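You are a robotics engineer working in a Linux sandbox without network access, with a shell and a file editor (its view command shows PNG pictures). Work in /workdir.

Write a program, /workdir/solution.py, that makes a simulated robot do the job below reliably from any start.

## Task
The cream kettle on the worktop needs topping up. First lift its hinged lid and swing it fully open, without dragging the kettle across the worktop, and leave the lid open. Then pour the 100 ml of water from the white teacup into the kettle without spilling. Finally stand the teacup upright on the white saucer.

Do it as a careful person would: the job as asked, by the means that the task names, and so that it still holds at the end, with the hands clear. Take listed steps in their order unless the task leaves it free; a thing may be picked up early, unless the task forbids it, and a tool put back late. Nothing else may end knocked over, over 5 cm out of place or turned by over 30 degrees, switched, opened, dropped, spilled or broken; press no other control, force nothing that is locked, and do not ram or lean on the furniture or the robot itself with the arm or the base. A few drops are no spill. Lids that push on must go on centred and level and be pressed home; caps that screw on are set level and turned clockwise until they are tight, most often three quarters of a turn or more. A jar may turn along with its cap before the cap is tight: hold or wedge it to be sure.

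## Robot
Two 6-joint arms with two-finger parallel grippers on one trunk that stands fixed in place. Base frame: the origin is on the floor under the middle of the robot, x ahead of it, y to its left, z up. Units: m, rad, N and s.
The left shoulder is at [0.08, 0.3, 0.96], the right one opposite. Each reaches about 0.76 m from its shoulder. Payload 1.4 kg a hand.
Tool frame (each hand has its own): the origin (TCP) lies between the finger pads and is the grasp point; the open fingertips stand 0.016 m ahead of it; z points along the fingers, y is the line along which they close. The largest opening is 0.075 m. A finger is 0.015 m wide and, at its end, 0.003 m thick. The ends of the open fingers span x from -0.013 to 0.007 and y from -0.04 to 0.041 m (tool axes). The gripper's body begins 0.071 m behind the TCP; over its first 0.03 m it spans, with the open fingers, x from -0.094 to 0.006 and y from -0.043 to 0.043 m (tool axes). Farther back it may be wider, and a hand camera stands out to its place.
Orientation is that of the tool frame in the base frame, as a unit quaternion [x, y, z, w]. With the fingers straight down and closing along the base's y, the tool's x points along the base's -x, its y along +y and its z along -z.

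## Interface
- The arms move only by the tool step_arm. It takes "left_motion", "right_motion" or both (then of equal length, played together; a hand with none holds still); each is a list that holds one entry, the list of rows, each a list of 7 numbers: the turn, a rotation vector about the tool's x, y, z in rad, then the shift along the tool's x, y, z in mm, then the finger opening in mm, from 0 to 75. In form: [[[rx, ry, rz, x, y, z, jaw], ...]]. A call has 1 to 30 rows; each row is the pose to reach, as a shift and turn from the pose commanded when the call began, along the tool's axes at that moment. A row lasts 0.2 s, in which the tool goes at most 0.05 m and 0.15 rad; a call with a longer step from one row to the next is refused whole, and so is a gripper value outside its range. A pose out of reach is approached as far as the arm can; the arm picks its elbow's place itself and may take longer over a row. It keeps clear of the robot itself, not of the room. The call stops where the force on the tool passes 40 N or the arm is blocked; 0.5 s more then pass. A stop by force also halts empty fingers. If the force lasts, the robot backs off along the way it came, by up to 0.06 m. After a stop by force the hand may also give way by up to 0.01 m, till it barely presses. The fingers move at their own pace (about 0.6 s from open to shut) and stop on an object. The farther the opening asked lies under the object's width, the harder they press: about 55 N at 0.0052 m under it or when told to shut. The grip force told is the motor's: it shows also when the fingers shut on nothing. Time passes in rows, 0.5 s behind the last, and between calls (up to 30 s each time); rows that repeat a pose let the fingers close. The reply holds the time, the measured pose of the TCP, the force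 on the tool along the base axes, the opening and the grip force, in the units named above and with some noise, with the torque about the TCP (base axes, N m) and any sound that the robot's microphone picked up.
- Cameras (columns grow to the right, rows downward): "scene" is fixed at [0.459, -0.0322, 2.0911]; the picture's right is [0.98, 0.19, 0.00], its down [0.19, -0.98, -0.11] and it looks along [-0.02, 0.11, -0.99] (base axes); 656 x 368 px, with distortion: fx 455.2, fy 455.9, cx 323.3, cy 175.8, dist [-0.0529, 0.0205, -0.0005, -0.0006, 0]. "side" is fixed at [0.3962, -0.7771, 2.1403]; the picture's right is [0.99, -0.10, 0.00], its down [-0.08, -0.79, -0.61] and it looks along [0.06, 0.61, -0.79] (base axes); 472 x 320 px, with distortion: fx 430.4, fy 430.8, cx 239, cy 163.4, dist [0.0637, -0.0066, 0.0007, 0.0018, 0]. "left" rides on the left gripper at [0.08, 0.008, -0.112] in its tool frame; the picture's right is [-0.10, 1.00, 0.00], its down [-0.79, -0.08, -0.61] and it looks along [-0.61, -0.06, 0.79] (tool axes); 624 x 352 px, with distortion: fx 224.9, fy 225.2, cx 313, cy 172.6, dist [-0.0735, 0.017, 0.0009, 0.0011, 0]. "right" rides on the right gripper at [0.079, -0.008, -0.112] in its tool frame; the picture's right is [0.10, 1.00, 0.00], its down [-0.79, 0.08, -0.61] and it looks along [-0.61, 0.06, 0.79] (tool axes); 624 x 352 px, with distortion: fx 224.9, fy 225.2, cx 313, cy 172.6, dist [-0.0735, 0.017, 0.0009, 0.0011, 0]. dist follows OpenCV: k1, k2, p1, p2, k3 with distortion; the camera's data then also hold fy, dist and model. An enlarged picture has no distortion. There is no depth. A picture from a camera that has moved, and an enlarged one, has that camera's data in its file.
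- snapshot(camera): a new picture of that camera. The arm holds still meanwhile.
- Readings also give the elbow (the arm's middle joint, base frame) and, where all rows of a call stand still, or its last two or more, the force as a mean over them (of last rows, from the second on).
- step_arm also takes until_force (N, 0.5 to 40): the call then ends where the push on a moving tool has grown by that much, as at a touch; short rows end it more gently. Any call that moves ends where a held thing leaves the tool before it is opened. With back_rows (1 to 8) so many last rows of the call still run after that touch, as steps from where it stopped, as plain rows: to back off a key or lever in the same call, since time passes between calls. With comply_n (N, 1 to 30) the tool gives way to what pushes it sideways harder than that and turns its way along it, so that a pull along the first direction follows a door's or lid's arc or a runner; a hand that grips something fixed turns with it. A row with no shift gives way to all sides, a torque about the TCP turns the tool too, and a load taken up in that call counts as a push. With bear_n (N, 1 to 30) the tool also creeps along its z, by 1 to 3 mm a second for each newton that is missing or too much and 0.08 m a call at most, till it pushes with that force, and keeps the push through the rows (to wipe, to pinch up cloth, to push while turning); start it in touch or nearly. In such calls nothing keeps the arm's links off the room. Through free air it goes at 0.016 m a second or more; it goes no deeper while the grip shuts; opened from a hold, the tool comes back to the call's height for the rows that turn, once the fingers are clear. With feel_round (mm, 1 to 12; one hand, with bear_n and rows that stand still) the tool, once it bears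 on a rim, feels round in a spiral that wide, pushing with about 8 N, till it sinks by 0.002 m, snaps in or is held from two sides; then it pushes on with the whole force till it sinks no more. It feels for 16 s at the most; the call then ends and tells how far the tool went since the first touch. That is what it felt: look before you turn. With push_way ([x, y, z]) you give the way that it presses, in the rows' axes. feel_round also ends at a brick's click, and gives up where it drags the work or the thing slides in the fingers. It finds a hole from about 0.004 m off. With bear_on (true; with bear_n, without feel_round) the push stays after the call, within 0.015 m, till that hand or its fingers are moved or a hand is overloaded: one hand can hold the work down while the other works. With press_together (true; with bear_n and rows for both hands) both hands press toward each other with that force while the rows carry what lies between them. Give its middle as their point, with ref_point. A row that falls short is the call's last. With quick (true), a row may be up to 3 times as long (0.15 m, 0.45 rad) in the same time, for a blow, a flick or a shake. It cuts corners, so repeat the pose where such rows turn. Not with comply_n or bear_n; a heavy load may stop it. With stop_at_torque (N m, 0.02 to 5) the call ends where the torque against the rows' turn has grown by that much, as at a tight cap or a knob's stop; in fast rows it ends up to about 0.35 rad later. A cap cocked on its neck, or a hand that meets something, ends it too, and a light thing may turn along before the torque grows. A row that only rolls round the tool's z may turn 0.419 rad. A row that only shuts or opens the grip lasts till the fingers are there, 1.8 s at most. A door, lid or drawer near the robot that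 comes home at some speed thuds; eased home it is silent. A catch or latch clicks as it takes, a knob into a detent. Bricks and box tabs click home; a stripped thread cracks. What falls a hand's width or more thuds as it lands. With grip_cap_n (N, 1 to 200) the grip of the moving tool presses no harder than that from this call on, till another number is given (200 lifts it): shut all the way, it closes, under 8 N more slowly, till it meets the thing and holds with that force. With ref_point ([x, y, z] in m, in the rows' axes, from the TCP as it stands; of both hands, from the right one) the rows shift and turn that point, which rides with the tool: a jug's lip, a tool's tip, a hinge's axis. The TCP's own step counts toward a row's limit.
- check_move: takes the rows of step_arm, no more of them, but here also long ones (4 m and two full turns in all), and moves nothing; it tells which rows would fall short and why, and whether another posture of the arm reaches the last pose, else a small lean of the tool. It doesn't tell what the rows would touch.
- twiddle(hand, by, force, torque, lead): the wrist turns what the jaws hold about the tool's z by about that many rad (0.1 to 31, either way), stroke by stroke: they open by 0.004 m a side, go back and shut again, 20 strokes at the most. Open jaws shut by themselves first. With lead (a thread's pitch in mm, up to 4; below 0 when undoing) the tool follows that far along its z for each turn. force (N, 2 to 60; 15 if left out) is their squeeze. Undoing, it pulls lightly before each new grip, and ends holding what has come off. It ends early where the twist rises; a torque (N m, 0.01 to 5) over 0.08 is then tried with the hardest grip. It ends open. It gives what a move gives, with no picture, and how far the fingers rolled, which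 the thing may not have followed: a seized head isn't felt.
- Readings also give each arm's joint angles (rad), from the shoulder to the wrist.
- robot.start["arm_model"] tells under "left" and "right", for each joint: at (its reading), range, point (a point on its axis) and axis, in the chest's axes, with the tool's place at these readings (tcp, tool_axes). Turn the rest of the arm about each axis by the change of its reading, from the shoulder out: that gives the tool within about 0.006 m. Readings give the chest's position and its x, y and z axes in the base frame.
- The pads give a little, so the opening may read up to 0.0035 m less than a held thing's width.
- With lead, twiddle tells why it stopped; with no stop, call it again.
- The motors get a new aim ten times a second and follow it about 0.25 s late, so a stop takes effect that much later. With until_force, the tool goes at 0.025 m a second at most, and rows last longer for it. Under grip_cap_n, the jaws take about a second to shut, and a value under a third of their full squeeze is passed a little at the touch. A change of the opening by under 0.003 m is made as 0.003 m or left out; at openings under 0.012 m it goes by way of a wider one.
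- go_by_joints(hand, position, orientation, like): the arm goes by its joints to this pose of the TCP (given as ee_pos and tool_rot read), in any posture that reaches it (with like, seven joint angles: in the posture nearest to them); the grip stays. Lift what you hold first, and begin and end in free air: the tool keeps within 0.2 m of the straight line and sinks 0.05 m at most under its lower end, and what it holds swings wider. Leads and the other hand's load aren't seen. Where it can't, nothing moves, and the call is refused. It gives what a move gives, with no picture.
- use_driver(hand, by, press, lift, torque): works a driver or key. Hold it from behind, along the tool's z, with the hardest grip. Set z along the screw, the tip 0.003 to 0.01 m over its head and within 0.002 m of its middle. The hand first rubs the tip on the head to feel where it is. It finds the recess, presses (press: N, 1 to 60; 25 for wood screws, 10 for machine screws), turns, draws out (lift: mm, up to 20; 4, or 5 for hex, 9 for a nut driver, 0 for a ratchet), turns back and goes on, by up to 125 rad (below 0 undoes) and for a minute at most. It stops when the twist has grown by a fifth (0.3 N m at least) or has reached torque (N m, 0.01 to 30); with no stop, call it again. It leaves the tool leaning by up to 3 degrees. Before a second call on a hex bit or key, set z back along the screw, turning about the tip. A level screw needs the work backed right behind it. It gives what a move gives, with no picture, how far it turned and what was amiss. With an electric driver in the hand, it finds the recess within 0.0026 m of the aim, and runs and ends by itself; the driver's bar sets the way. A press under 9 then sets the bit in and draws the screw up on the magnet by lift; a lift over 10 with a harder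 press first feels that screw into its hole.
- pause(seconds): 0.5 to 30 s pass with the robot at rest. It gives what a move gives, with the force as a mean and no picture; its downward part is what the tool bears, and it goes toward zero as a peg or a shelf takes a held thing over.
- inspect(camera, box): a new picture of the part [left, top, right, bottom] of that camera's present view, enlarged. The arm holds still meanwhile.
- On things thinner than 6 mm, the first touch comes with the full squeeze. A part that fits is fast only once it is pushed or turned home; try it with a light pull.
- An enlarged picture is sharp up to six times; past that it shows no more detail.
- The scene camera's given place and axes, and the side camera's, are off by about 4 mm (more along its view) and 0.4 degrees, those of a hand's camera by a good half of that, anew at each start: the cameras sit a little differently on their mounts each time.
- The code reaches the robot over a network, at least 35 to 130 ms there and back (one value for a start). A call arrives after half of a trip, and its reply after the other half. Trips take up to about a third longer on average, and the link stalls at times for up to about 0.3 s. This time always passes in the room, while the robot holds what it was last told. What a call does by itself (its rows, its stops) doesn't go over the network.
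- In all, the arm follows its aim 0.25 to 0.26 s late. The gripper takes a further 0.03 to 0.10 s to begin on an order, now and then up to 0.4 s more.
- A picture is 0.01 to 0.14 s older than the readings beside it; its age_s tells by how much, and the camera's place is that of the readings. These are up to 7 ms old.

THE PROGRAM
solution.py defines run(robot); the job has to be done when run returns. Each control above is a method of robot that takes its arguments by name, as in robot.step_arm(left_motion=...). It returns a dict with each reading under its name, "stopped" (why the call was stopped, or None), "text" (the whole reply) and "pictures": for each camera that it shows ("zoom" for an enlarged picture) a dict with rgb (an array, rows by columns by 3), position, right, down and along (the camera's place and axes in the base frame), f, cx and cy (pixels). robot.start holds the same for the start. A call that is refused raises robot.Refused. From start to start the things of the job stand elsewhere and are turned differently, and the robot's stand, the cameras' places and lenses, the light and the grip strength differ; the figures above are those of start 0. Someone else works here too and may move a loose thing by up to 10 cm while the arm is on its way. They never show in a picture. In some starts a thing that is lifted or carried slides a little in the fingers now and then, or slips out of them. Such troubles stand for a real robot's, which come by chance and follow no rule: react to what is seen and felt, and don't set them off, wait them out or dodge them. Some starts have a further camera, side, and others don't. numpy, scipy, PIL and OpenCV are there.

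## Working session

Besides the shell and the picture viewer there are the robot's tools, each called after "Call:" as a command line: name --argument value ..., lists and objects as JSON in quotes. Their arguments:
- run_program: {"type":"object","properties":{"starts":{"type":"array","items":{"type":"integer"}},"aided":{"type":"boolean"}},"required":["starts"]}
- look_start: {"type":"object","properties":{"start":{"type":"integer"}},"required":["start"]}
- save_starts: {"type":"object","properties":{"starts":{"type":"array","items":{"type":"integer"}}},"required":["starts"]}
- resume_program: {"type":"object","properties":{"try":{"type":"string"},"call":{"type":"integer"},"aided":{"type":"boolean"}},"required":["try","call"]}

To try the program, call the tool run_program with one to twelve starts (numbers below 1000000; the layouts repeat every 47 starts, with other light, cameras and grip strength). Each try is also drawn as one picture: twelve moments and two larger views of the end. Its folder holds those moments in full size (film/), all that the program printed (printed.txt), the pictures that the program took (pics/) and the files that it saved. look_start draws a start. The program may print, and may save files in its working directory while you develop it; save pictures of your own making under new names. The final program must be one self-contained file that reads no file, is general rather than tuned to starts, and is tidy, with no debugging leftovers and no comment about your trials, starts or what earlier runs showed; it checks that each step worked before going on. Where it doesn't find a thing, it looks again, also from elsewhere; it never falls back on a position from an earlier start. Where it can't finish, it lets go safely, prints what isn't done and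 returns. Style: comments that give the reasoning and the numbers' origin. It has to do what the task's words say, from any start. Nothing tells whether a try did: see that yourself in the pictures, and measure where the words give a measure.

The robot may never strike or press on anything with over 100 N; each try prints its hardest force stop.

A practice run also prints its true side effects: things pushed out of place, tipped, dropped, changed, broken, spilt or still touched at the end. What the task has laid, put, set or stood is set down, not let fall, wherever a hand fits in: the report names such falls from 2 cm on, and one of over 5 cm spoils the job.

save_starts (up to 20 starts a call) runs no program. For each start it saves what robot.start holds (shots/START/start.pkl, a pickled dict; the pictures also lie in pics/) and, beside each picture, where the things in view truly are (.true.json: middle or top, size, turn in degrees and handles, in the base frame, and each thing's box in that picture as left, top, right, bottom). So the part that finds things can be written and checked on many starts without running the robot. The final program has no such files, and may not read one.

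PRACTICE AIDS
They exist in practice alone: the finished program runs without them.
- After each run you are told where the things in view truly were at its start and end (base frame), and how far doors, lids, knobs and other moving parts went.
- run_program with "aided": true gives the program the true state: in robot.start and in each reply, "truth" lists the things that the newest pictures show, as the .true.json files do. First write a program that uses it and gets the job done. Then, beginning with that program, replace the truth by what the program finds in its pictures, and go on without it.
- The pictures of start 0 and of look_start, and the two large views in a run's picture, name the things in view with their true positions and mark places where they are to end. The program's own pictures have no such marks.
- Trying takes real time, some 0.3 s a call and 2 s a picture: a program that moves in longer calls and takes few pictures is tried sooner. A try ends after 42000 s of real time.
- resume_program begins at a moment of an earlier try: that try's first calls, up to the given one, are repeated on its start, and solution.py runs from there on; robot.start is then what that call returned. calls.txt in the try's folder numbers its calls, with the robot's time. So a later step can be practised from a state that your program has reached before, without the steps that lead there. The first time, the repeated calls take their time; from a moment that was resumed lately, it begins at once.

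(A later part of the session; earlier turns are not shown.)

```bash
cd /workdir && wc -l src/*.py && cat src/f_scout.py
```

```text
   182 src/a_geometry.py
   468 src/b_sight.py
   265 src/c_room.py
   174 src/d_l_lid_plans.py
   165 src/d_m_cup_plans.py
   124 src/e_rig.py
   198 src/f_scout.py
   370 src/g_job.py
  1946 total


# ---------------------------------------------------------------------------- finding and reaching

WORK_AREA = (0.33, -0.58), (0.86, 0.56)     # the part of the worktop that the arms can serve
CLEAR_DEPTH = 0.42      # farther behind its front edge stand bottles and a dish as wide and white as the cup
HEIGHT = {"kettle": 0.2, "cup": CUP_TOP, "saucer": SAUCER_TOP}
EXTENT = {"kettle": 0.17, "cup": 0.09, "saucer": 0.11}
# Least share of a thing's outline that has to lie on edges; white on white shows weaker ones.
SUPPORT = {"kettle": 0.42, "lid": 0.4, "cup": 0.3, "saucer": 0.3}
LEAST_OUTLINE = 60      # pixels


class Scout(Rig):
    """Finds the things, keeps checking on them, and brings a hand to them."""

    def __init__(self, robot):
        super().__init__(robot)
        self.edge = None
        self.way_out = dict.fromkeys(SIDE)      # opening, shift and force that free a hand from its work

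    def room(self, hand):
        return Room(self.sight, hand, self.edge, self.joints(other(hand)), self.jaw[other(hand)])

    # ---- looking

    def accept(self, picture, thing, others=()):
        """Take a picture into the estimate if it shows thing where that is believed to be. Gives None
        if too little of it is in view to tell. The other things help where they fit, too."""
        things = [thing] + [t for t in others if t != thing]
        while True:
            mean, cov, support = self.sight.fit(picture, things)
            misfits = [t for t in things[1:] if support[t][1] >= LEAST_OUTLINE and support[t][0] < SUPPORT[t]]
            share, length = support[thing]
            if not misfits and (share >= SUPPORT[thing] or len(things) == 1):
                break
            things = [t for t in things if t not in misfits] if misfits else [thing]
        if length < LEAST_OUTLINE:
            return None
        if share >= SUPPORT[thing]:
            self.sight.mean, self.sight.cov = mean, cov
        return share >= SUPPORT[thing]

    def close_ups(self, thing):
        for camera in self.fixed_cameras:
            picture = self.close_up(camera, self.sight.pose(thing)[:3, 3] + HEIGHT[thing] / 2 * Z, EXTENT[thing])
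            if picture:
                yield picture

    def confirm(self, thing, fresh=False):
        """Whether the fixed cameras' enlarged pictures show a standing thing where it is believed to be."""
        seen = []
        for picture in self.close_ups(thing):
            if fresh and not seen:
                # A whole picture gives the place only roughly.
                spot = self.sight.pose(thing)[:2, 3]
                pose = self.sight.search(picture, thing, spot - 0.02, spot + 0.02, count=1)[0][1]
                self.sight.put(thing, pose, six(0.008, 0, 0, 0.1))
            verdict = self.accept(picture, thing)
            if verdict is False and not seen:
                return False
            seen += [picture] * bool(verdict)
        if thing == "cup" and seen:
            here, best = self.face_handle(seen, 10)
            for picture in seen if best > here + 10 else ():
                self.accept(picture, thing)
            return best > 8
        return len(seen) > 0

    def face_handle(self, pictures, margin):
        """A fit can't find the cup's thin handle from far off, so try it all the way round. Gives the
        marks where it is believed and the best ones; if these lead by margin, the estimate turns."""
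        turns = deg(np.arange(0, 360, 2))
        marks = sum(self.sight.handle_marks(picture, turns) for picture in pictures)
        here = marks[[-1, 0, 1]].max()
        if marks.max() > here + margin:
            self.sight.put("cup", self.sight.pose("cup") @ frame(rot(Z, turns[marks.argmax()])), six(0.003, 0, 0, 0.03))
        return here, marks.max()

    def overviews(self):
        """Whole pictures: of the fixed cameras, then of each free hand from over the worktop's front."""
        for camera in self.fixed_cameras * 2:
            yield self.snapshot(camera)
        for hand, side in SIDE.items():
            if hand != self.sight.holder:
                for azimuth in (0.3, -0.6):
                    self.follow(hand, np.linspace(self.joints(hand), self.readings(hand, frame(
                        aim(azimuth * side, 1.1, 0), [0.3, 0.33 * side, 1.24])), 20))
                    picture = self.snapshot(hand)
                    self.follow(hand, np.linspace(self.joints(hand), PARK[hand], 20))
                    yield picture

    def find(self, thing, full=False):
        """Make sure where a standing thing is, and search for it if it isn't where it was."""
        if thing in self.sight.base:
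            self.sight.loosen(thing, six(0.002, 0, 0, 0.03))
            if self.confirm(thing):
                return
        low, high = np.array(WORK_AREA)
        if thing != "kettle":
            high[0] = self.edge + CLEAR_DEPTH
        for picture in self.overviews():
            for _, pose in self.sight.search(picture, thing, low, high, full=full):
                self.sight.put(thing, pose, six(0.03 if picture.camera in SIDE else 0.01, 0, 0, 0.1))
                if self.confirm(thing, fresh=True) or (picture.camera in SIDE and self.accept(picture, thing)):
                    return
        raise Setback("the %s wasn't found" % thing)

    def watch(self, hand, thing, needed=True):
        """Correct the estimate by the hand's own view of the thing that it is coming to."""
        self.sight.loosen(thing, six(0.0015, 0, 0, 0.02))
        picture = self.snapshot(hand)
        verdict = self.accept(picture, thing, self.sight.base)
        if verdict is False or (needed and not verdict):
            raise Setback("the %s isn't where it was" % thing)
        if thing == "cup" and verdict and np.diff(self.face_handle([picture], 25)) > 25:
            raise Setback("the cup isn't turned as it was")

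    # ---- moving

    def route(self, hand, goal):
        """Joint path to a tool pose, with the cup if the hand holds it."""
        if self.sight.holder == hand:
            held = self.sight.pose("cup")
            path = cup_route(self.room(hand), held, self.tool(hand) @ held, goal @ held)
        else:
            path = free_route(self.room(hand), self.joints(hand), self.readings(hand, goal), self.jaw[hand])
        if path is None:
            raise Setback("the %s arm found no free way" % hand)
        return path

    def travel(self, hand, goal, look):
        """Go to the pose that goal() gives, with a look from a hand's breadth away and one on arrival."""
        # Water sloshes little at 0.1 m/s.
        pace = (0.1, 0.35) if self.sight.holder == hand else (0.18, 0.6)
        for short in (0.22, 0.09):
            path = self.route(hand, goal())
            far = np.flatnonzero(gap(self.sight.arm(hand, path)[0], goal())[0] > short)
            if len(far) > 3:
                self.follow(hand, path[:far[-1] + 1], *pace)
                look(False)
        self.follow(hand, self.route(hand, goal()), 0.08, 0.35)
        look(True)
        self.settle(hand, goal(), within=0.004)

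    def reach(self, hand, thing, start, goal, jaw):
        """Bring the hand by way of start to goal, both in the thing's frame."""
        self.set_jaw(hand, jaw)
        self.travel(hand, lambda: self.sight.pose(thing) @ start, lambda needed: self.watch(hand, thing, needed))
        self.way_out[hand] = (jaw, self.sight.pose(thing)[:3, :3] @ (start - goal)[:3, 3], None)
        for pose in between(start, goal, 8)[[2, 5]]:
            self.settle(hand, self.sight.pose(thing) @ pose, within=0.003, tries=2)
            self.watch(hand, thing)
        self.settle(hand, self.sight.pose(thing) @ goal, tries=5)
        if gap(self.tool(hand), self.sight.pose(thing) @ goal)[0] > 0.006:
            raise Setback("the %s hand didn't get to the %s" % (hand, thing))

    def leave(self, hand):
        """Let go, and back off the way that the hand came."""
        if self.way_out[hand]:
            (jaw, way, force), self.way_out[hand] = self.way_out[hand], None
            if force is not None:
                self.lean(hand, force)
            self.set_jaw(hand, jaw)
            self.settle(hand, shift(way) @ self.tool(hand), within=0.01, tries=2)

    def park(self, hand):
        self.leave(hand)
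        if np.abs(self.joints(hand) - PARK[hand]).max() > 0.25:
            self.follow(hand, self.route(hand, self.sight.arm(hand, PARK[hand])[0]))

    # ---- getting started

    def survey(self):
        """Clear the cameras' view, find everything, and let each hand learn its errors from the kettle."""
        if self.edge is None:
            for hand in SIDE:
                if self.tool(hand)[2, 3] < WORKTOP + 0.09:
                    self.glide(hand, shift([-0.02, 0, 0.1]) @ self.tool(hand), speed=0.15)
                self.follow(hand, np.linspace(self.joints(hand), PARK[hand], 20))
        self.find("kettle")
        edges = (self.sight.front_edge(self.snapshot(camera)) for camera in self.fixed_cameras)
        self.edge = next((edge for edge in edges if edge is not None), None)
        if self.edge is None:
            raise Setback("the worktop's edge wasn't found")
        self.find("saucer")
        self.find("cup", full=True)
        for hand, side in SIDE.items():
            # From two sides, and twice as far off as an uncorrected hand may be wrong.
            for axes, place in ((aim(-0.5 * side, 0.8, -0.6 * side), [-0.16, 0.1 * side, 0.29]),
                                (aim(-0.5 * side, 0.6, 0), [-0.2, 0.22 * side, 0.21])):
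                shifts = block(*[np.arange(-0.21, 0.211, 0.03)] * 2, (0.0, 0.04))
                poses = frame(axes, self.sight.pose("kettle")[:3, 3] + place + shifts)
                _, space, clear = rate(self.room(hand), poses, self.jaw[hand])
                worth = np.minimum(space, 0.15) + 3 * np.minimum(clear, 0.05) - 0.3 * np.linalg.norm(shifts, axis=1)
                self.follow(hand, self.route(hand, poses[worth.argmax()]))
                self.watch(hand, "kettle")
            self.park(hand)
```

```bash
cd /workdir && cat src/b_sight.py
```

```text
# ---------------------------------------------------------------------------- seeing
# A thing is drawn as convex parts: (frame it rides on, tone, points). Its outline in a picture is
# where the tone changes, and a fit moves that outline onto the picture's edges. PLAIN parts (the
# shiny spout and inside) and HIDDEN ones (the robot) only cover what lies behind them.

DARK, CREAM, WHITE, PLAIN, HIDDEN = 1, 2, 3, 4, 5


def model_parts():
    """For each thing its round parts, the same with those that tell how it is turned, and what the
    open lid lays bare."""
    dome = turned(LID_PROFILE)
    cut = dome[:, 0] < LID_FRONT
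    dome[cut, 2] = np.minimum(dome[cut, 2], 0.2005)
    dome[cut, 0] = LID_FRONT
    head = turned([(0.009, -KNOB_HALF), (KNOB_R, -0.002), (KNOB_R, 0.002), (0.009, KNOB_HALF)], 24, KNOB)
    stem = turned([(0.005, -0.014), (0.005, -KNOB_HALF)], 12, KNOB)
    paddle = block((-0.0127, 0.0127), (-0.0127, 0.0127), (-0.002, 0.002)) @ rot(Z, -SWITCH_YAW) + SWITCH
    spout = np.array([SPOUT_TIP, [LID_FRONT, 0.04, KETTLE_TOP], [LID_FRONT, -0.04, KETTLE_TOP], [-0.06, 0, 0.17]])
    body = turned([(0.0776, KETTLE_FOOT), (0.0771, 0.03), (0.0687, 0.11), (KETTLE_TOP_R, KETTLE_TOP)])
    foot = turned([(KETTLE_FOOT_R - 0.0004, 0.0), (KETTLE_FOOT_R, KETTLE_FOOT)])
    saucer = turned([(0.04, 0.0), (SAUCER_R, SAUCER_TOP - 0.0015), (SAUCER_R, SAUCER_TOP - 0.0005)], 64)
    cup_bar = [CUP_HANDLE_R, CUP_HANDLE_HALF_WIDTH, CUP_HANDLE_R]
    round_parts = {"kettle": [("kettle", DARK, foot), ("kettle", CREAM, body), ("lid", DARK, dome)],
                   "cup": [("cup", WHITE, turned(CUP_PROFILE))],
                   "saucer": [("saucer", WHITE, saucer)]}
    plug = np.maximum(turned([(PLUG_R, LID_UNDERSIDE), (PLUG_R, KETTLE_TOP)]), [LID_FRONT + 0.003, -1, 0])
    bare = [("kettle", PLAIN, turned([(KETTLE_TOP_R, KETTLE_TOP + 0.0005)])), ("lid", DARK, plug)]
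    others = {"kettle": [("kettle", PLAIN, spout), ("kettle", DARK, paddle), ("lid", DARK, head), ("lid", DARK, stem)]
              + [("kettle", DARK, rod(a, b, KETTLE_HANDLE_R)) for a, b in zip(KETTLE_HANDLE, KETTLE_HANDLE[1:])],
              "cup": [("handle", WHITE, rod(a, b, cup_bar)) for a, b in zip(CUP_HANDLE, CUP_HANDLE[1:])],
              "saucer": []}
    return round_parts, {thing: round_parts[thing] + others[thing] for thing in others}, bare


ROUND_PARTS, PARTS, BARE_PARTS = model_parts()
FITTING = {"kettle": "lid", "cup": "handle"}       # parts that ride on frames of their own


def gripper_parts(jaw):
    """The gripper's convex parts in its tool frame, as measured in pictures."""
    parts = [block((-0.094, 0.006), (-0.043, 0.043), (-0.085, -0.062)),
             rod(np.array([-0.044, 0, -0.1]), np.array([-0.044, 0, -0.17]), 0.03)]
    for s in (1, -1):
        finger = np.concatenate([block((-0.009, 0.007), (0.0, 0.003), (0.017,)),
                                 block((-0.094, 0.007), (0.0, 0.026), (-0.05, -0.066))])
        parts.append((finger + [0, jaw / 2, 0]) * [1, s, 1])
    return parts


class Picture:
    """One picture with its camera's data and the readings of that moment."""

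    def __init__(self, camera, data, joints, jaws):
        self.camera, self.joints, self.jaws = camera, joints, jaws
        self.pose = frame(np.array([data["right"], data["down"], data["along"]]).T, data["position"])
        self.focal = np.array([data["f"], data.get("fy", data["f"])])
        self.centre = np.array([data["cx"], data["cy"]])
        self.dist = np.asarray(data.get("dist", np.zeros(5)), float)
        self.lab = cv2.cvtColor(np.asarray(data["rgb"], np.float32) / 255, cv2.COLOR_RGB2Lab)
        self.size = np.array(self.lab.shape[1::-1])
        # Worktop and walls fill most of any view, and the dark parts have under half their lightness.
        light = cv2.GaussianBlur(self.lab[..., 0], (0, 0), 0.8)
        self.paleness = np.clip((light / np.percentile(light, 80) - 0.5) / 0.2, 0, 1)[..., None]
        self.slopes = {}

    def pixels(self, pose, points):
        """Where points appear with the camera at pose (OpenCV's lens model), and their depth."""
        local = (points - pose[:3, 3]) @ pose[:3, :3]
        xy = local[..., :2] / np.maximum(local[..., 2:], 0.01)
        x, y = xy[..., 0], xy[..., 1]
        k1, k2, p1, p2, k3 = self.dist
        r2 = np.minimum(x * x + y * y, 4.0)     # the polynomial holds only within the field of view
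        gain = 1 + r2 * (k1 + r2 * (k2 + r2 * k3))
        bent = np.stack([x * gain + 2 * p1 * x * y + p2 * (r2 + 2 * x * x),
                         y * gain + 2 * p2 * x * y + p1 * (r2 + 2 * y * y)], -1)
        return bent * self.focal + self.centre, local[..., 2]

    def inside(self, uv, border=3):
        return ((uv >= border) & (uv <= self.size - 1 - border)).all(-1)

    def at(self, image, uv):
        """An image's values at uv, interpolated."""
        flat = uv.reshape(-1, 2).astype(np.float32)
        count = len(flat)
        flat = np.resize(flat, (count // 1024 + 1, 1024, 2))    # remap takes maps of limited width
        values = cv2.remap(image, flat, None, cv2.INTER_LINEAR, borderMode=cv2.BORDER_REPLICATE)
        return values.reshape(-1, image.shape[2])[:count].reshape(uv.shape[:-1] + image.shape[2:])

    def slope(self, blur):
        """Gradients of lightness and of yellowness, in units of the picture's own grain."""
        if blur not in self.slopes:
            layers = []
            for channel, least in ((0, 0.12), (2, 0.1)):
                smooth = cv2.GaussianBlur(self.lab[..., channel], (0, 0), blur)
                pair = np.stack(np.gradient(smooth)[::-1], -1)
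                layers.append(pair / max(2 * np.percentile(np.abs(pair), 40), least / blur))
            self.slopes[blur] = np.concatenate(layers, -1).astype(np.float32)
        return self.slopes[blur]

    def edge(self, uv, normal, tone, blur):
        """Strength of the edge that a part of this tone would make at uv, less what runs across it."""
        g = self.at(self.slope(blur), uv)
        light = g[..., 0] * normal[..., 0] + g[..., 1] * normal[..., 1]
        yellow = g[..., 2] * normal[..., 0] + g[..., 3] * normal[..., 1]
        across = np.abs(g[..., 0] * normal[..., 1] - g[..., 1] * normal[..., 0])
        strength = np.where(tone == DARK, (light - across) / 4,
                            np.where(tone == CREAM, -yellow, np.abs(light) - 2 * across))
        return np.maximum(strength, 0)

    def shade_fits(self, uv, normal, tone, blur):
        """From 0 to 1: whether it is as dark or as pale just inside the outline as the tone asks."""
        pale = self.at(self.paleness, uv - (1 + blur) * normal)[..., 0]
        return np.where(tone == DARK, 1 - 0.8 * pale, 0.2 + 0.8 * pale)

    def agreement(self, uv, normal, tone, blur):
        """From 0 to 1 for each outline point; capped, so that one hard edge can't outvote the rest."""
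        strength = self.edge(uv, normal, tone, blur)
        return strength / (strength + 2.0) * self.shade_fits(uv, normal, tone, blur) * self.inside(uv)


class Outline:
    """The visible outline of some parts: the frame each point rides on, its place there, its look."""

    def __init__(self, picture, camera, frames, parts, hidden=(), spacing=4.0):
        layers = [(name, tone, points, carry(frames[name], points)) for name, tone, points in parts]
        layers += [("", HIDDEN, None, points) for points in hidden]
        eye = camera[:3, 3]

        def distance(layer):
            # Parts stacked on one axis hide each other in the order of their height from the eye.
            points = layer[3]
            way = np.r_[points[:, :2].mean(0), np.clip(eye[2], points[:, 2].min(), points[:, 2].max())] - eye
            return np.linalg.norm(way) + 0.3 * max(way[2], 0.0)

        layers.sort(key=distance, reverse=True)
        labels = np.full(picture.size[::-1], -1, np.int16)
        drawn = []
        for index, (name, tone, points, world) in enumerate(layers):
            uv, depth = picture.pixels(camera, world)
            ahead = depth > 0.015
            if ahead.sum() < 3 or (tone != HIDDEN and not ahead.all()):
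                continue
            uv = np.clip(uv[ahead], -2000, 2000)
            hull = cv2.convexHull(uv.astype(np.float32), returnPoints=False)[:, 0]
            cv2.fillConvexPoly(labels, np.round(uv[hull] * 8).astype(np.int32), index, shift=3)
            if tone >= PLAIN:
                cv2.polylines(labels, [np.round(uv[hull]).astype(np.int32)], True, index, 4)
                continue
            ends = np.r_[hull, hull[0]]
            run = np.r_[0, np.cumsum(np.linalg.norm(np.diff(uv[ends], axis=0), axis=1))]
            steps = np.arange(0, run[-1], max(spacing, run[-1] / 150))
            local = np.stack([np.interp(steps, run, points[ends, k]) for k in range(3)], -1)
            way = unit(np.diff(uv[ends], axis=0))[np.searchsorted(run, steps, "right") - 1]
            drawn.append((index, name, tone, local, np.stack([way[:, 1], -way[:, 0]], -1)))

        self.labels, self.size = labels, picture.size
        self.tones = np.array([layer[1] for layer in layers] + [0])
        self.owners = np.array([layer[0] for layer in layers] + [""])
        columns = [(np.zeros(0, "U6"), np.zeros(0, int), np.zeros((0, 3)), np.zeros((0, 2)))]
        for index, name, tone, local, normal in drawn:
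            uv = picture.pixels(camera, carry(frames[name], local))[0]
            within, beyond = self.label(uv - 1.5 * normal), self.label(uv + 2 * normal)
            behind = self.tones[beyond]
            shows = picture.inside(uv) & (within == index) & (behind < PLAIN)
            shows &= (behind != tone) | ((tone == WHITE) & (self.owners[beyond] != name))
            shows &= behind != DARK
            count = shows.sum()
            columns.append((np.full(count, name), np.full(count, tone), local[shows], normal[shows]))
        self.rides, self.tone, self.local, self.normal = (np.concatenate(c) for c in zip(*columns))

    def label(self, uv):
        spot = np.clip(np.round(uv).astype(int), 0, self.size - 1)
        return self.labels[spot[..., 1], spot[..., 0]]

    def of(self, thing):
        return (self.rides == thing) | (self.rides == FITTING.get(thing))

    def points(self, frames):
        world = np.empty_like(self.local)
        for name in set(self.rides):
            mine = self.rides == name
            world[mine] = carry(frames[name], self.local[mine])
        return world


CHANCE = 0.2        # the agreement that an outline finds where there is nothing but grain


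def six(across, up, lean, turn):
    """Spreads of a pose: level shift, upward shift, lean and turn about the upright."""
    return np.array([across, across, up, lean, lean, turn])


class Sight:
    """An iterated Kalman filter over the things' poses and the errors of the arms and cameras."""

    # Constant joint offsets, a shift at the arm's foot and one at the tool, and the elbow's sag
    # explain the hands' true poses to about 2 mm and 0.35 degrees; "play" stands for the rest and
    # fades as the arm moves on. The cameras' spreads are those that the robot's description gives.
    PLAY = deg([0.15, 0.15, 0.2, 0.3, 0.3, 0.3])
    ARM_SPREADS = {"joints": deg([0.8, 1.0, 2.2, 3.5, 2.2, 3.0]), "foot": np.full(3, 0.012),
                   "tool": np.full(3, 0.004), "sag": deg([1.0]), "play": PLAY,
                   "mount": six(0.0015, 0.002, deg(0.25), deg(0.25))}
    FIXED_CAMERA = six(0.004, 0.007, deg(0.4), deg(0.4))

    def __init__(self):
        spreads = {thing: np.full(6, 1e-4) for thing in PARTS}
        spreads["lid"] = np.array([1e-3])
        spreads.update({camera: self.FIXED_CAMERA for camera in ("scene", "side")})
        spreads.update({(hand, k): v for hand in SIDE for k, v in self.ARM_SPREADS.items()})
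        ends = np.cumsum([len(v) for v in spreads.values()])
        self.slot = {k: np.arange(e - len(v), e) for (k, v), e in zip(spreads.items(), ends)}
        self.mean = np.zeros(ends[-1])
        self.cov = np.diag(np.concatenate(list(spreads.values())) ** 2)
        self.base = {}          # the pose from which each known thing's six numbers count
        self.holder = None      # the hand whose tool frame carries the cup's base pose
        self.seen_at = {}
        self.random = np.random.default_rng(0)

    # ---- what is known

    def reset(self, key, spread, value=0.0):
        i = self.slot[key]
        self.cov[i, :] = self.cov[:, i] = 0.0
        self.cov[i, i], self.mean[i] = np.square(spread), value

    def loosen(self, key, spread):
        """Allow for a change: spread is one for each number, or rows of changes that go together."""
        changes = np.diag(spread) if np.ndim(spread) == 1 else spread
        self.cov[np.ix_(self.slot[key], self.slot[key])] += changes.T @ changes

    def put(self, thing, pose, spread, holder=None):
        self.base[thing] = pose
        self.reset(thing, np.maximum(spread, 1e-4))
        if thing == "cup":
            self.holder = holder

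    def spread(self, key):
        return np.sqrt(self.cov.diagonal()[self.slot[key]])

    @property
    def lid(self):
        return float(self.mean[self.slot["lid"]][0])

    def pose(self, thing, x=None):
        """A thing's pose in the base frame; for a held cup, in the holder's tool frame."""
        return self.base[thing] @ small_pose((self.mean if x is None else x)[self.slot[thing]])

    def parts(self, thing):
        return PARTS[thing] + (BARE_PARTS if thing == "kettle" and self.lid > deg(20) else [])

    def offsets(self, hand, q, x):
        # The sag goes with the forearm's lever about the elbow.
        error = x[self.slot[hand, "joints"]] + x[self.slot[hand, "play"]] + np.zeros_like(q)
        error[..., 2] += x[self.slot[hand, "sag"]][0] * np.sin(q[..., 1] + q[..., 2] - FOREARM_BEND)
        return error

    def arm(self, hand, q, x=None):
        """Like forward(), but where the arm truly is at these joint readings."""
        x = self.mean if x is None else x
        tool, joints, axis = forward(hand, q + self.offsets(hand, q, x))
        foot = x[self.slot[hand, "foot"]]
        return shift(foot) @ tool @ shift(x[self.slot[hand, "tool"]]), joints + foot, axis

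    def readings_for(self, hand, T):
        """Like solve(), but the joint readings at which the tool truly has these poses."""
        x = self.mean
        q = solve(hand, shift(-x[self.slot[hand, "foot"]]) @ T @ shift(-x[self.slot[hand, "tool"]]))
        readings = q[0] - self.offsets(hand, q[0], x)
        room = np.minimum(readings - JOINT_LOW, JOINT_HIGH - readings).min(-1)
        return readings, np.minimum(np.minimum(room, q[1]), readings[..., 2] - FOREARM_BEND - LEAST_ELBOW)

    def frames(self, joints, x=None):
        x = self.mean if x is None else x
        frames = {thing: self.pose(thing, x) for thing in self.base}
        if "kettle" in frames:
            frames["lid"] = frames["kettle"] @ lid_swing(x[self.slot["lid"]][0])
        if self.holder:
            frames["cup"] = self.arm(self.holder, joints[self.holder], x)[0] @ frames["cup"]
        return dict(frames, handle=frames.get("cup"))

    def camera(self, picture, x=None):
        x, name = self.mean if x is None else x, picture.camera
        if name not in SIDE:
            return picture.pose @ small_pose(x[self.slot[name]])
        q = picture.joints[name]
        mount = inverse(forward(name, q)[0]) @ picture.pose @ small_pose(x[self.slot[name, "mount"]])
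        return self.arm(name, q, x)[0] @ mount

    def robot_parts(self, picture):
        parts = []
        for hand in SIDE:
            tool, joints, _ = self.arm(hand, picture.joints[hand])
            parts += [carry(tool, part) for part in gripper_parts(picture.jaws[hand])]
            if hand != picture.camera:
                parts += [rod(a, b, 0.045) for a, b in zip(joints, joints[1:])]
        return parts

    # ---- fitting

    def fade_play(self, picture):
        for hand in SIDE:
            q, i = picture.joints[hand], self.slot[hand, "play"]
            kept = np.exp(-np.linalg.norm(q - self.seen_at.get(hand, q)) / 0.8)
            self.mean[i] *= kept
            self.cov[i, :] *= kept
            self.cov[:, i] *= kept
            self.cov[i, i] += (1 - kept ** 2) * self.PLAY ** 2
            self.seen_at[hand] = q

    def fit(self, picture, things):
        """Fit these things to a picture. Gives the new mean and covariance, and for each thing the
        share of its visible outline that lies on edges, with that outline's length in pixels."""
        self.fade_play(picture)
        named = list(things) + [FITTING[thing] for thing in things if thing in FITTING]
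        keys = [key for key in named + [picture.camera] if key in self.slot]
        for hand in sorted({picture.camera, self.holder if "cup" in things else None} & set(SIDE)):
            keys += [(hand, k) for k in self.ARM_SPREADS]
        active = np.concatenate([self.slot[k] for k in keys])
        prior = self.cov[np.ix_(active, active)]
        stiffness = np.linalg.inv(prior)
        gain = self.cov[:, active] @ stiffness
        hidden = self.robot_parts(picture)
        parts = [p for thing in things for p in self.parts(thing)]
        parts += [(n, PLAIN, p) for thing in self.base if thing not in (*things, "saucer") for n, _, p in PARTS[thing]]

        def linearise(change, spacing):
            x = self.mean + gain @ change
            outline = Outline(picture, self.camera(picture, x), self.frames(picture.joints, x), parts, hidden, spacing)

            def where(x):
                return picture.pixels(self.camera(picture, x), outline.points(self.frames(picture.joints, x)))

            uv, depth = where(x)
            slopes = [(where(x + 1e-5 * (np.arange(len(x)) == i))[0] - uv) / 1e-5 for i in active]
            return outline, uv, picture.focal[0] / np.maximum(depth, 0.02) / 1000, np.stack(slopes, -1)

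        # Coarse to fine: random draws from what is still possible, scored on blurred edges.
        change, cloud, nothing = np.zeros(len(active)), prior, (self.mean, self.cov, {t: (0.0, 0) for t in named})
        for blur, draws in ((4.0, 4000), (2.5, 2000), (1.5, 1000), (1.0, 600)):
            outline, uv, _, J = linearise(change, 6.0)
            if len(uv) < 10:
                return nothing
            tried = self.random.standard_normal((draws, len(active))) @ np.linalg.cholesky(cloud).T
            tried[0] = 0.0
            moved = uv + (tried @ J.reshape(-1, len(active)).T).reshape(draws, -1, 2)
            cost = (((change + tried) @ stiffness) * (change + tried)).sum(1)
            score = picture.agreement(moved, outline.normal, outline.tone, blur).sum(1)
            along = np.einsum("pi,pij->pj", outline.normal, J)
            pinned = np.linalg.inv(stiffness + 2 * along.T @ along / len(uv) / blur ** 2)
            # Only the part of the best draw that shows in the picture is kept; the rest is chance.
            shows = along.T @ along
            change = np.linalg.solve(stiffness + shows, shows @ (change + tried[np.argmax(score - 0.1 * cost)]))
            cloud = (pinned + pinned.T) / 2

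        # Then Gauss-Newton on the nearest edge along each point's normal. A point is good to half
        # a pixel or half a millimetre, and the errors of neighbouring points go together.
        for reach in (4.0, 3.0, 2.0, 2.0):
            outline, uv, per_mm, J = linearise(change, 4.0)
            if len(uv) < 10:
                return nothing
            noise = np.maximum(0.6, 0.5 * per_mm)
            offsets = noise[:, None] * np.linspace(-1.5, 1.5, 25) * reach
            normal, tone = outline.normal[:, None], outline.tone[:, None]
            strength = picture.edge(uv[:, None] + offsets[..., None] * normal, normal, tone, 0.8)
            peak = strength.argmax(1)
            miss = offsets[np.arange(len(uv)), peak]
            found = (peak > 0) & (peak < 24) & (strength.max(1) > 1.5)
            found &= picture.shade_fits(uv, outline.normal, outline.tone, 1.0) > 0.3
            along = np.einsum("pi,pij->pj", outline.normal, J)
            step = np.zeros(len(active))
            for _ in range(4):
                weight = found / (1 + ((miss - along @ step) / noise) ** 2) / noise ** 2 / 6
                information = stiffness + along.T @ (weight[:, None] * along)
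                step = np.linalg.solve(information, along.T @ (weight * miss) - stiffness @ change)
            change = change + step
        found &= np.abs(miss - along @ step) < 2 * noise
        cov = self.cov - gain @ (prior - np.linalg.inv(information)) @ gain.T
        support = {t: (found[outline.of(t)].sum() / max(outline.of(t).sum(), 1), 4 * outline.of(t).sum())
                   for t in named}
        return self.mean + gain @ change, (cov + cov.T) / 2, support

    # ---- searching

    def water(self, picture, places):
        """How much greener (Lab units) than its rim the inside of a cup at these places looks:
        3 to 6 with water in it, about 0 without. It needs a view from well above."""
        camera = self.camera(picture)
        inside, rim = (picture.at(picture.lab, picture.pixels(camera, places[:, None] + turned([ring], 12))[0])
                       for ring in ((0.012, 0.045), (CUP_R, CUP_TOP)))
        return np.median(rim[..., 1], 1) - np.median(inside[..., 1], 1)

    def handle_marks(self, picture, turns):
        """For each of these turns of the cup about its axis, by how many pixels more of its handle's
        outline lies on edges than would by chance."""
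        camera, frames, hidden = self.camera(picture), self.frames(picture.joints), self.robot_parts(picture)
        if "kettle" in frames:
            hidden += [carry(frames[name], points) for name, _, points in PARTS["kettle"]]
        marks = []
        for turn in turns:
            frames["handle"] = frames["cup"] @ frame(rot(Z, turn))
            outline = Outline(picture, camera, frames, PARTS["cup"], hidden, 2.0)
            mine = outline.rides == "handle"
            uv, normal = picture.pixels(camera, outline.points(frames)[mine])[0], outline.normal[mine]
            votes = picture.agreement(uv + np.array([-1.5, 0, 1.5])[:, None, None] * normal, normal, WHITE, 1.2)
            marks.append(2.0 * (votes.max(0) - CHANCE).sum())
        return np.array(marks)

    def front_edge(self, picture):
        """x of the worktop's front edge: the first line across a view from above on the way from the
        kettle to the robot. The worktop's grain makes steps of up to 2 Lab units, the edge 9 or more."""
        nearest = self.pose("kettle")[0, 3]
        xs, ys = np.arange(nearest, nearest - 0.5, -0.002), np.arange(-0.3, 0.3, 0.005)
        uv = picture.pixels(self.camera(picture), block(xs, ys, (WORKTOP,)))[0].reshape(len(xs), len(ys), 2)
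        lab = cv2.blur(picture.at(picture.lab, uv), (5, 1))
        steps = np.median(np.linalg.norm(lab[4:] - lab[:-4], axis=-1) * picture.inside(uv[4:]), axis=1)
        first = np.argmax(steps > 4.0)
        return xs[2 + first + np.argmax(steps[first:first + 4])] if steps[first] > 4.0 else None

    def search(self, picture, thing, low, high, count=3, full=False):
        """The likeliest poses of a standing thing between two corners, best first, with scores."""
        camera, frames = self.camera(picture), self.frames(picture.joints)
        hidden = self.robot_parts(picture)
        hidden += [carry(frames[n], p) for other in self.base if other != thing and other != "saucer"
                   for n, _, p in PARTS[other]]

        def scores(x, y, yaw, parts, shifts, blur):
            pose = standing(x, y, yaw)
            own = {thing: pose, "handle": pose, "lid": pose @ lid_swing(self.lid)}
            outline = Outline(picture, camera, own, parts, (), 4.0)
            if len(outline.local) < 10:
                return np.zeros(len(shifts))
            pick = np.linspace(0, len(outline.local) - 1, min(len(outline.local), 200)).astype(int)
            uv = picture.pixels(camera, outline.points(own)[pick] + shifts[:, None])[0]
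            seen = picture.inside(uv) & (cover.label(uv) < 0)
            votes = picture.agreement(uv, outline.normal[pick], outline.tone[pick], blur) * seen
            # What is hidden neither counts for a place nor fully against it.
            share = votes.sum(1) / (0.5 * seen.sum(1) + 0.5 * len(pick))
            if full and picture.camera not in SIDE:
                share *= np.clip(self.water(picture, shifts + [x, y, WORKTOP]) / 2.0, 0.4, 1.0)
            return share

        cover = Outline(picture, camera, {}, [], hidden)
        middle = np.r_[(np.asarray(low) + high) / 2, WORKTOP]
        per_m = picture.focal[0] / np.linalg.norm(middle - camera[:3, 3])
        pace, tile = 0.003, 0.12
        blur = float(np.clip(np.round(per_m * pace * 0.6, 1), 1.0, 3.0))
        round_parts = [p for p in ROUND_PARTS[thing] if p[0] != "lid" or self.lid < deg(10)]
        shifts = block(*[np.arange(-tile / 2, tile / 2, pace)] * 2, (0.0,))
        spots, marks = [], []
        for x, y in zip(*grid(*(np.arange(a + tile / 2, b + tile / 2, tile) for a, b in zip(low, high)))):
            spots.append(shifts[:, :2] + [x, y])
            marks.append(scores(x, y, 0.0, round_parts, shifts, blur))
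        spots, marks = np.concatenate(spots), np.concatenate(marks)
        marks[(spots > high).any(1)] = 0.0
        results = []
        near = block(*[np.arange(-0.006, 0.0061, 0.0015)] * 2, (0.0,))
        yaws = deg(np.arange(0, 360, 6)) if len(PARTS[thing]) > 1 else [0.0]
        for _ in range(count):
            spot = spots[marks.argmax()]
            marks[np.linalg.norm(spots - spot, axis=1) < 0.025] = 0.0
            table = np.array([scores(*spot, yaw, self.parts(thing), near, blur) for yaw in yaws])
            i, j = np.unravel_index(table.argmax(), table.shape)
            results.append((table[i, j], standing(*(spot + near[j, :2]), yaws[i])))
        return sorted(results, key=lambda result: -result[0])
```

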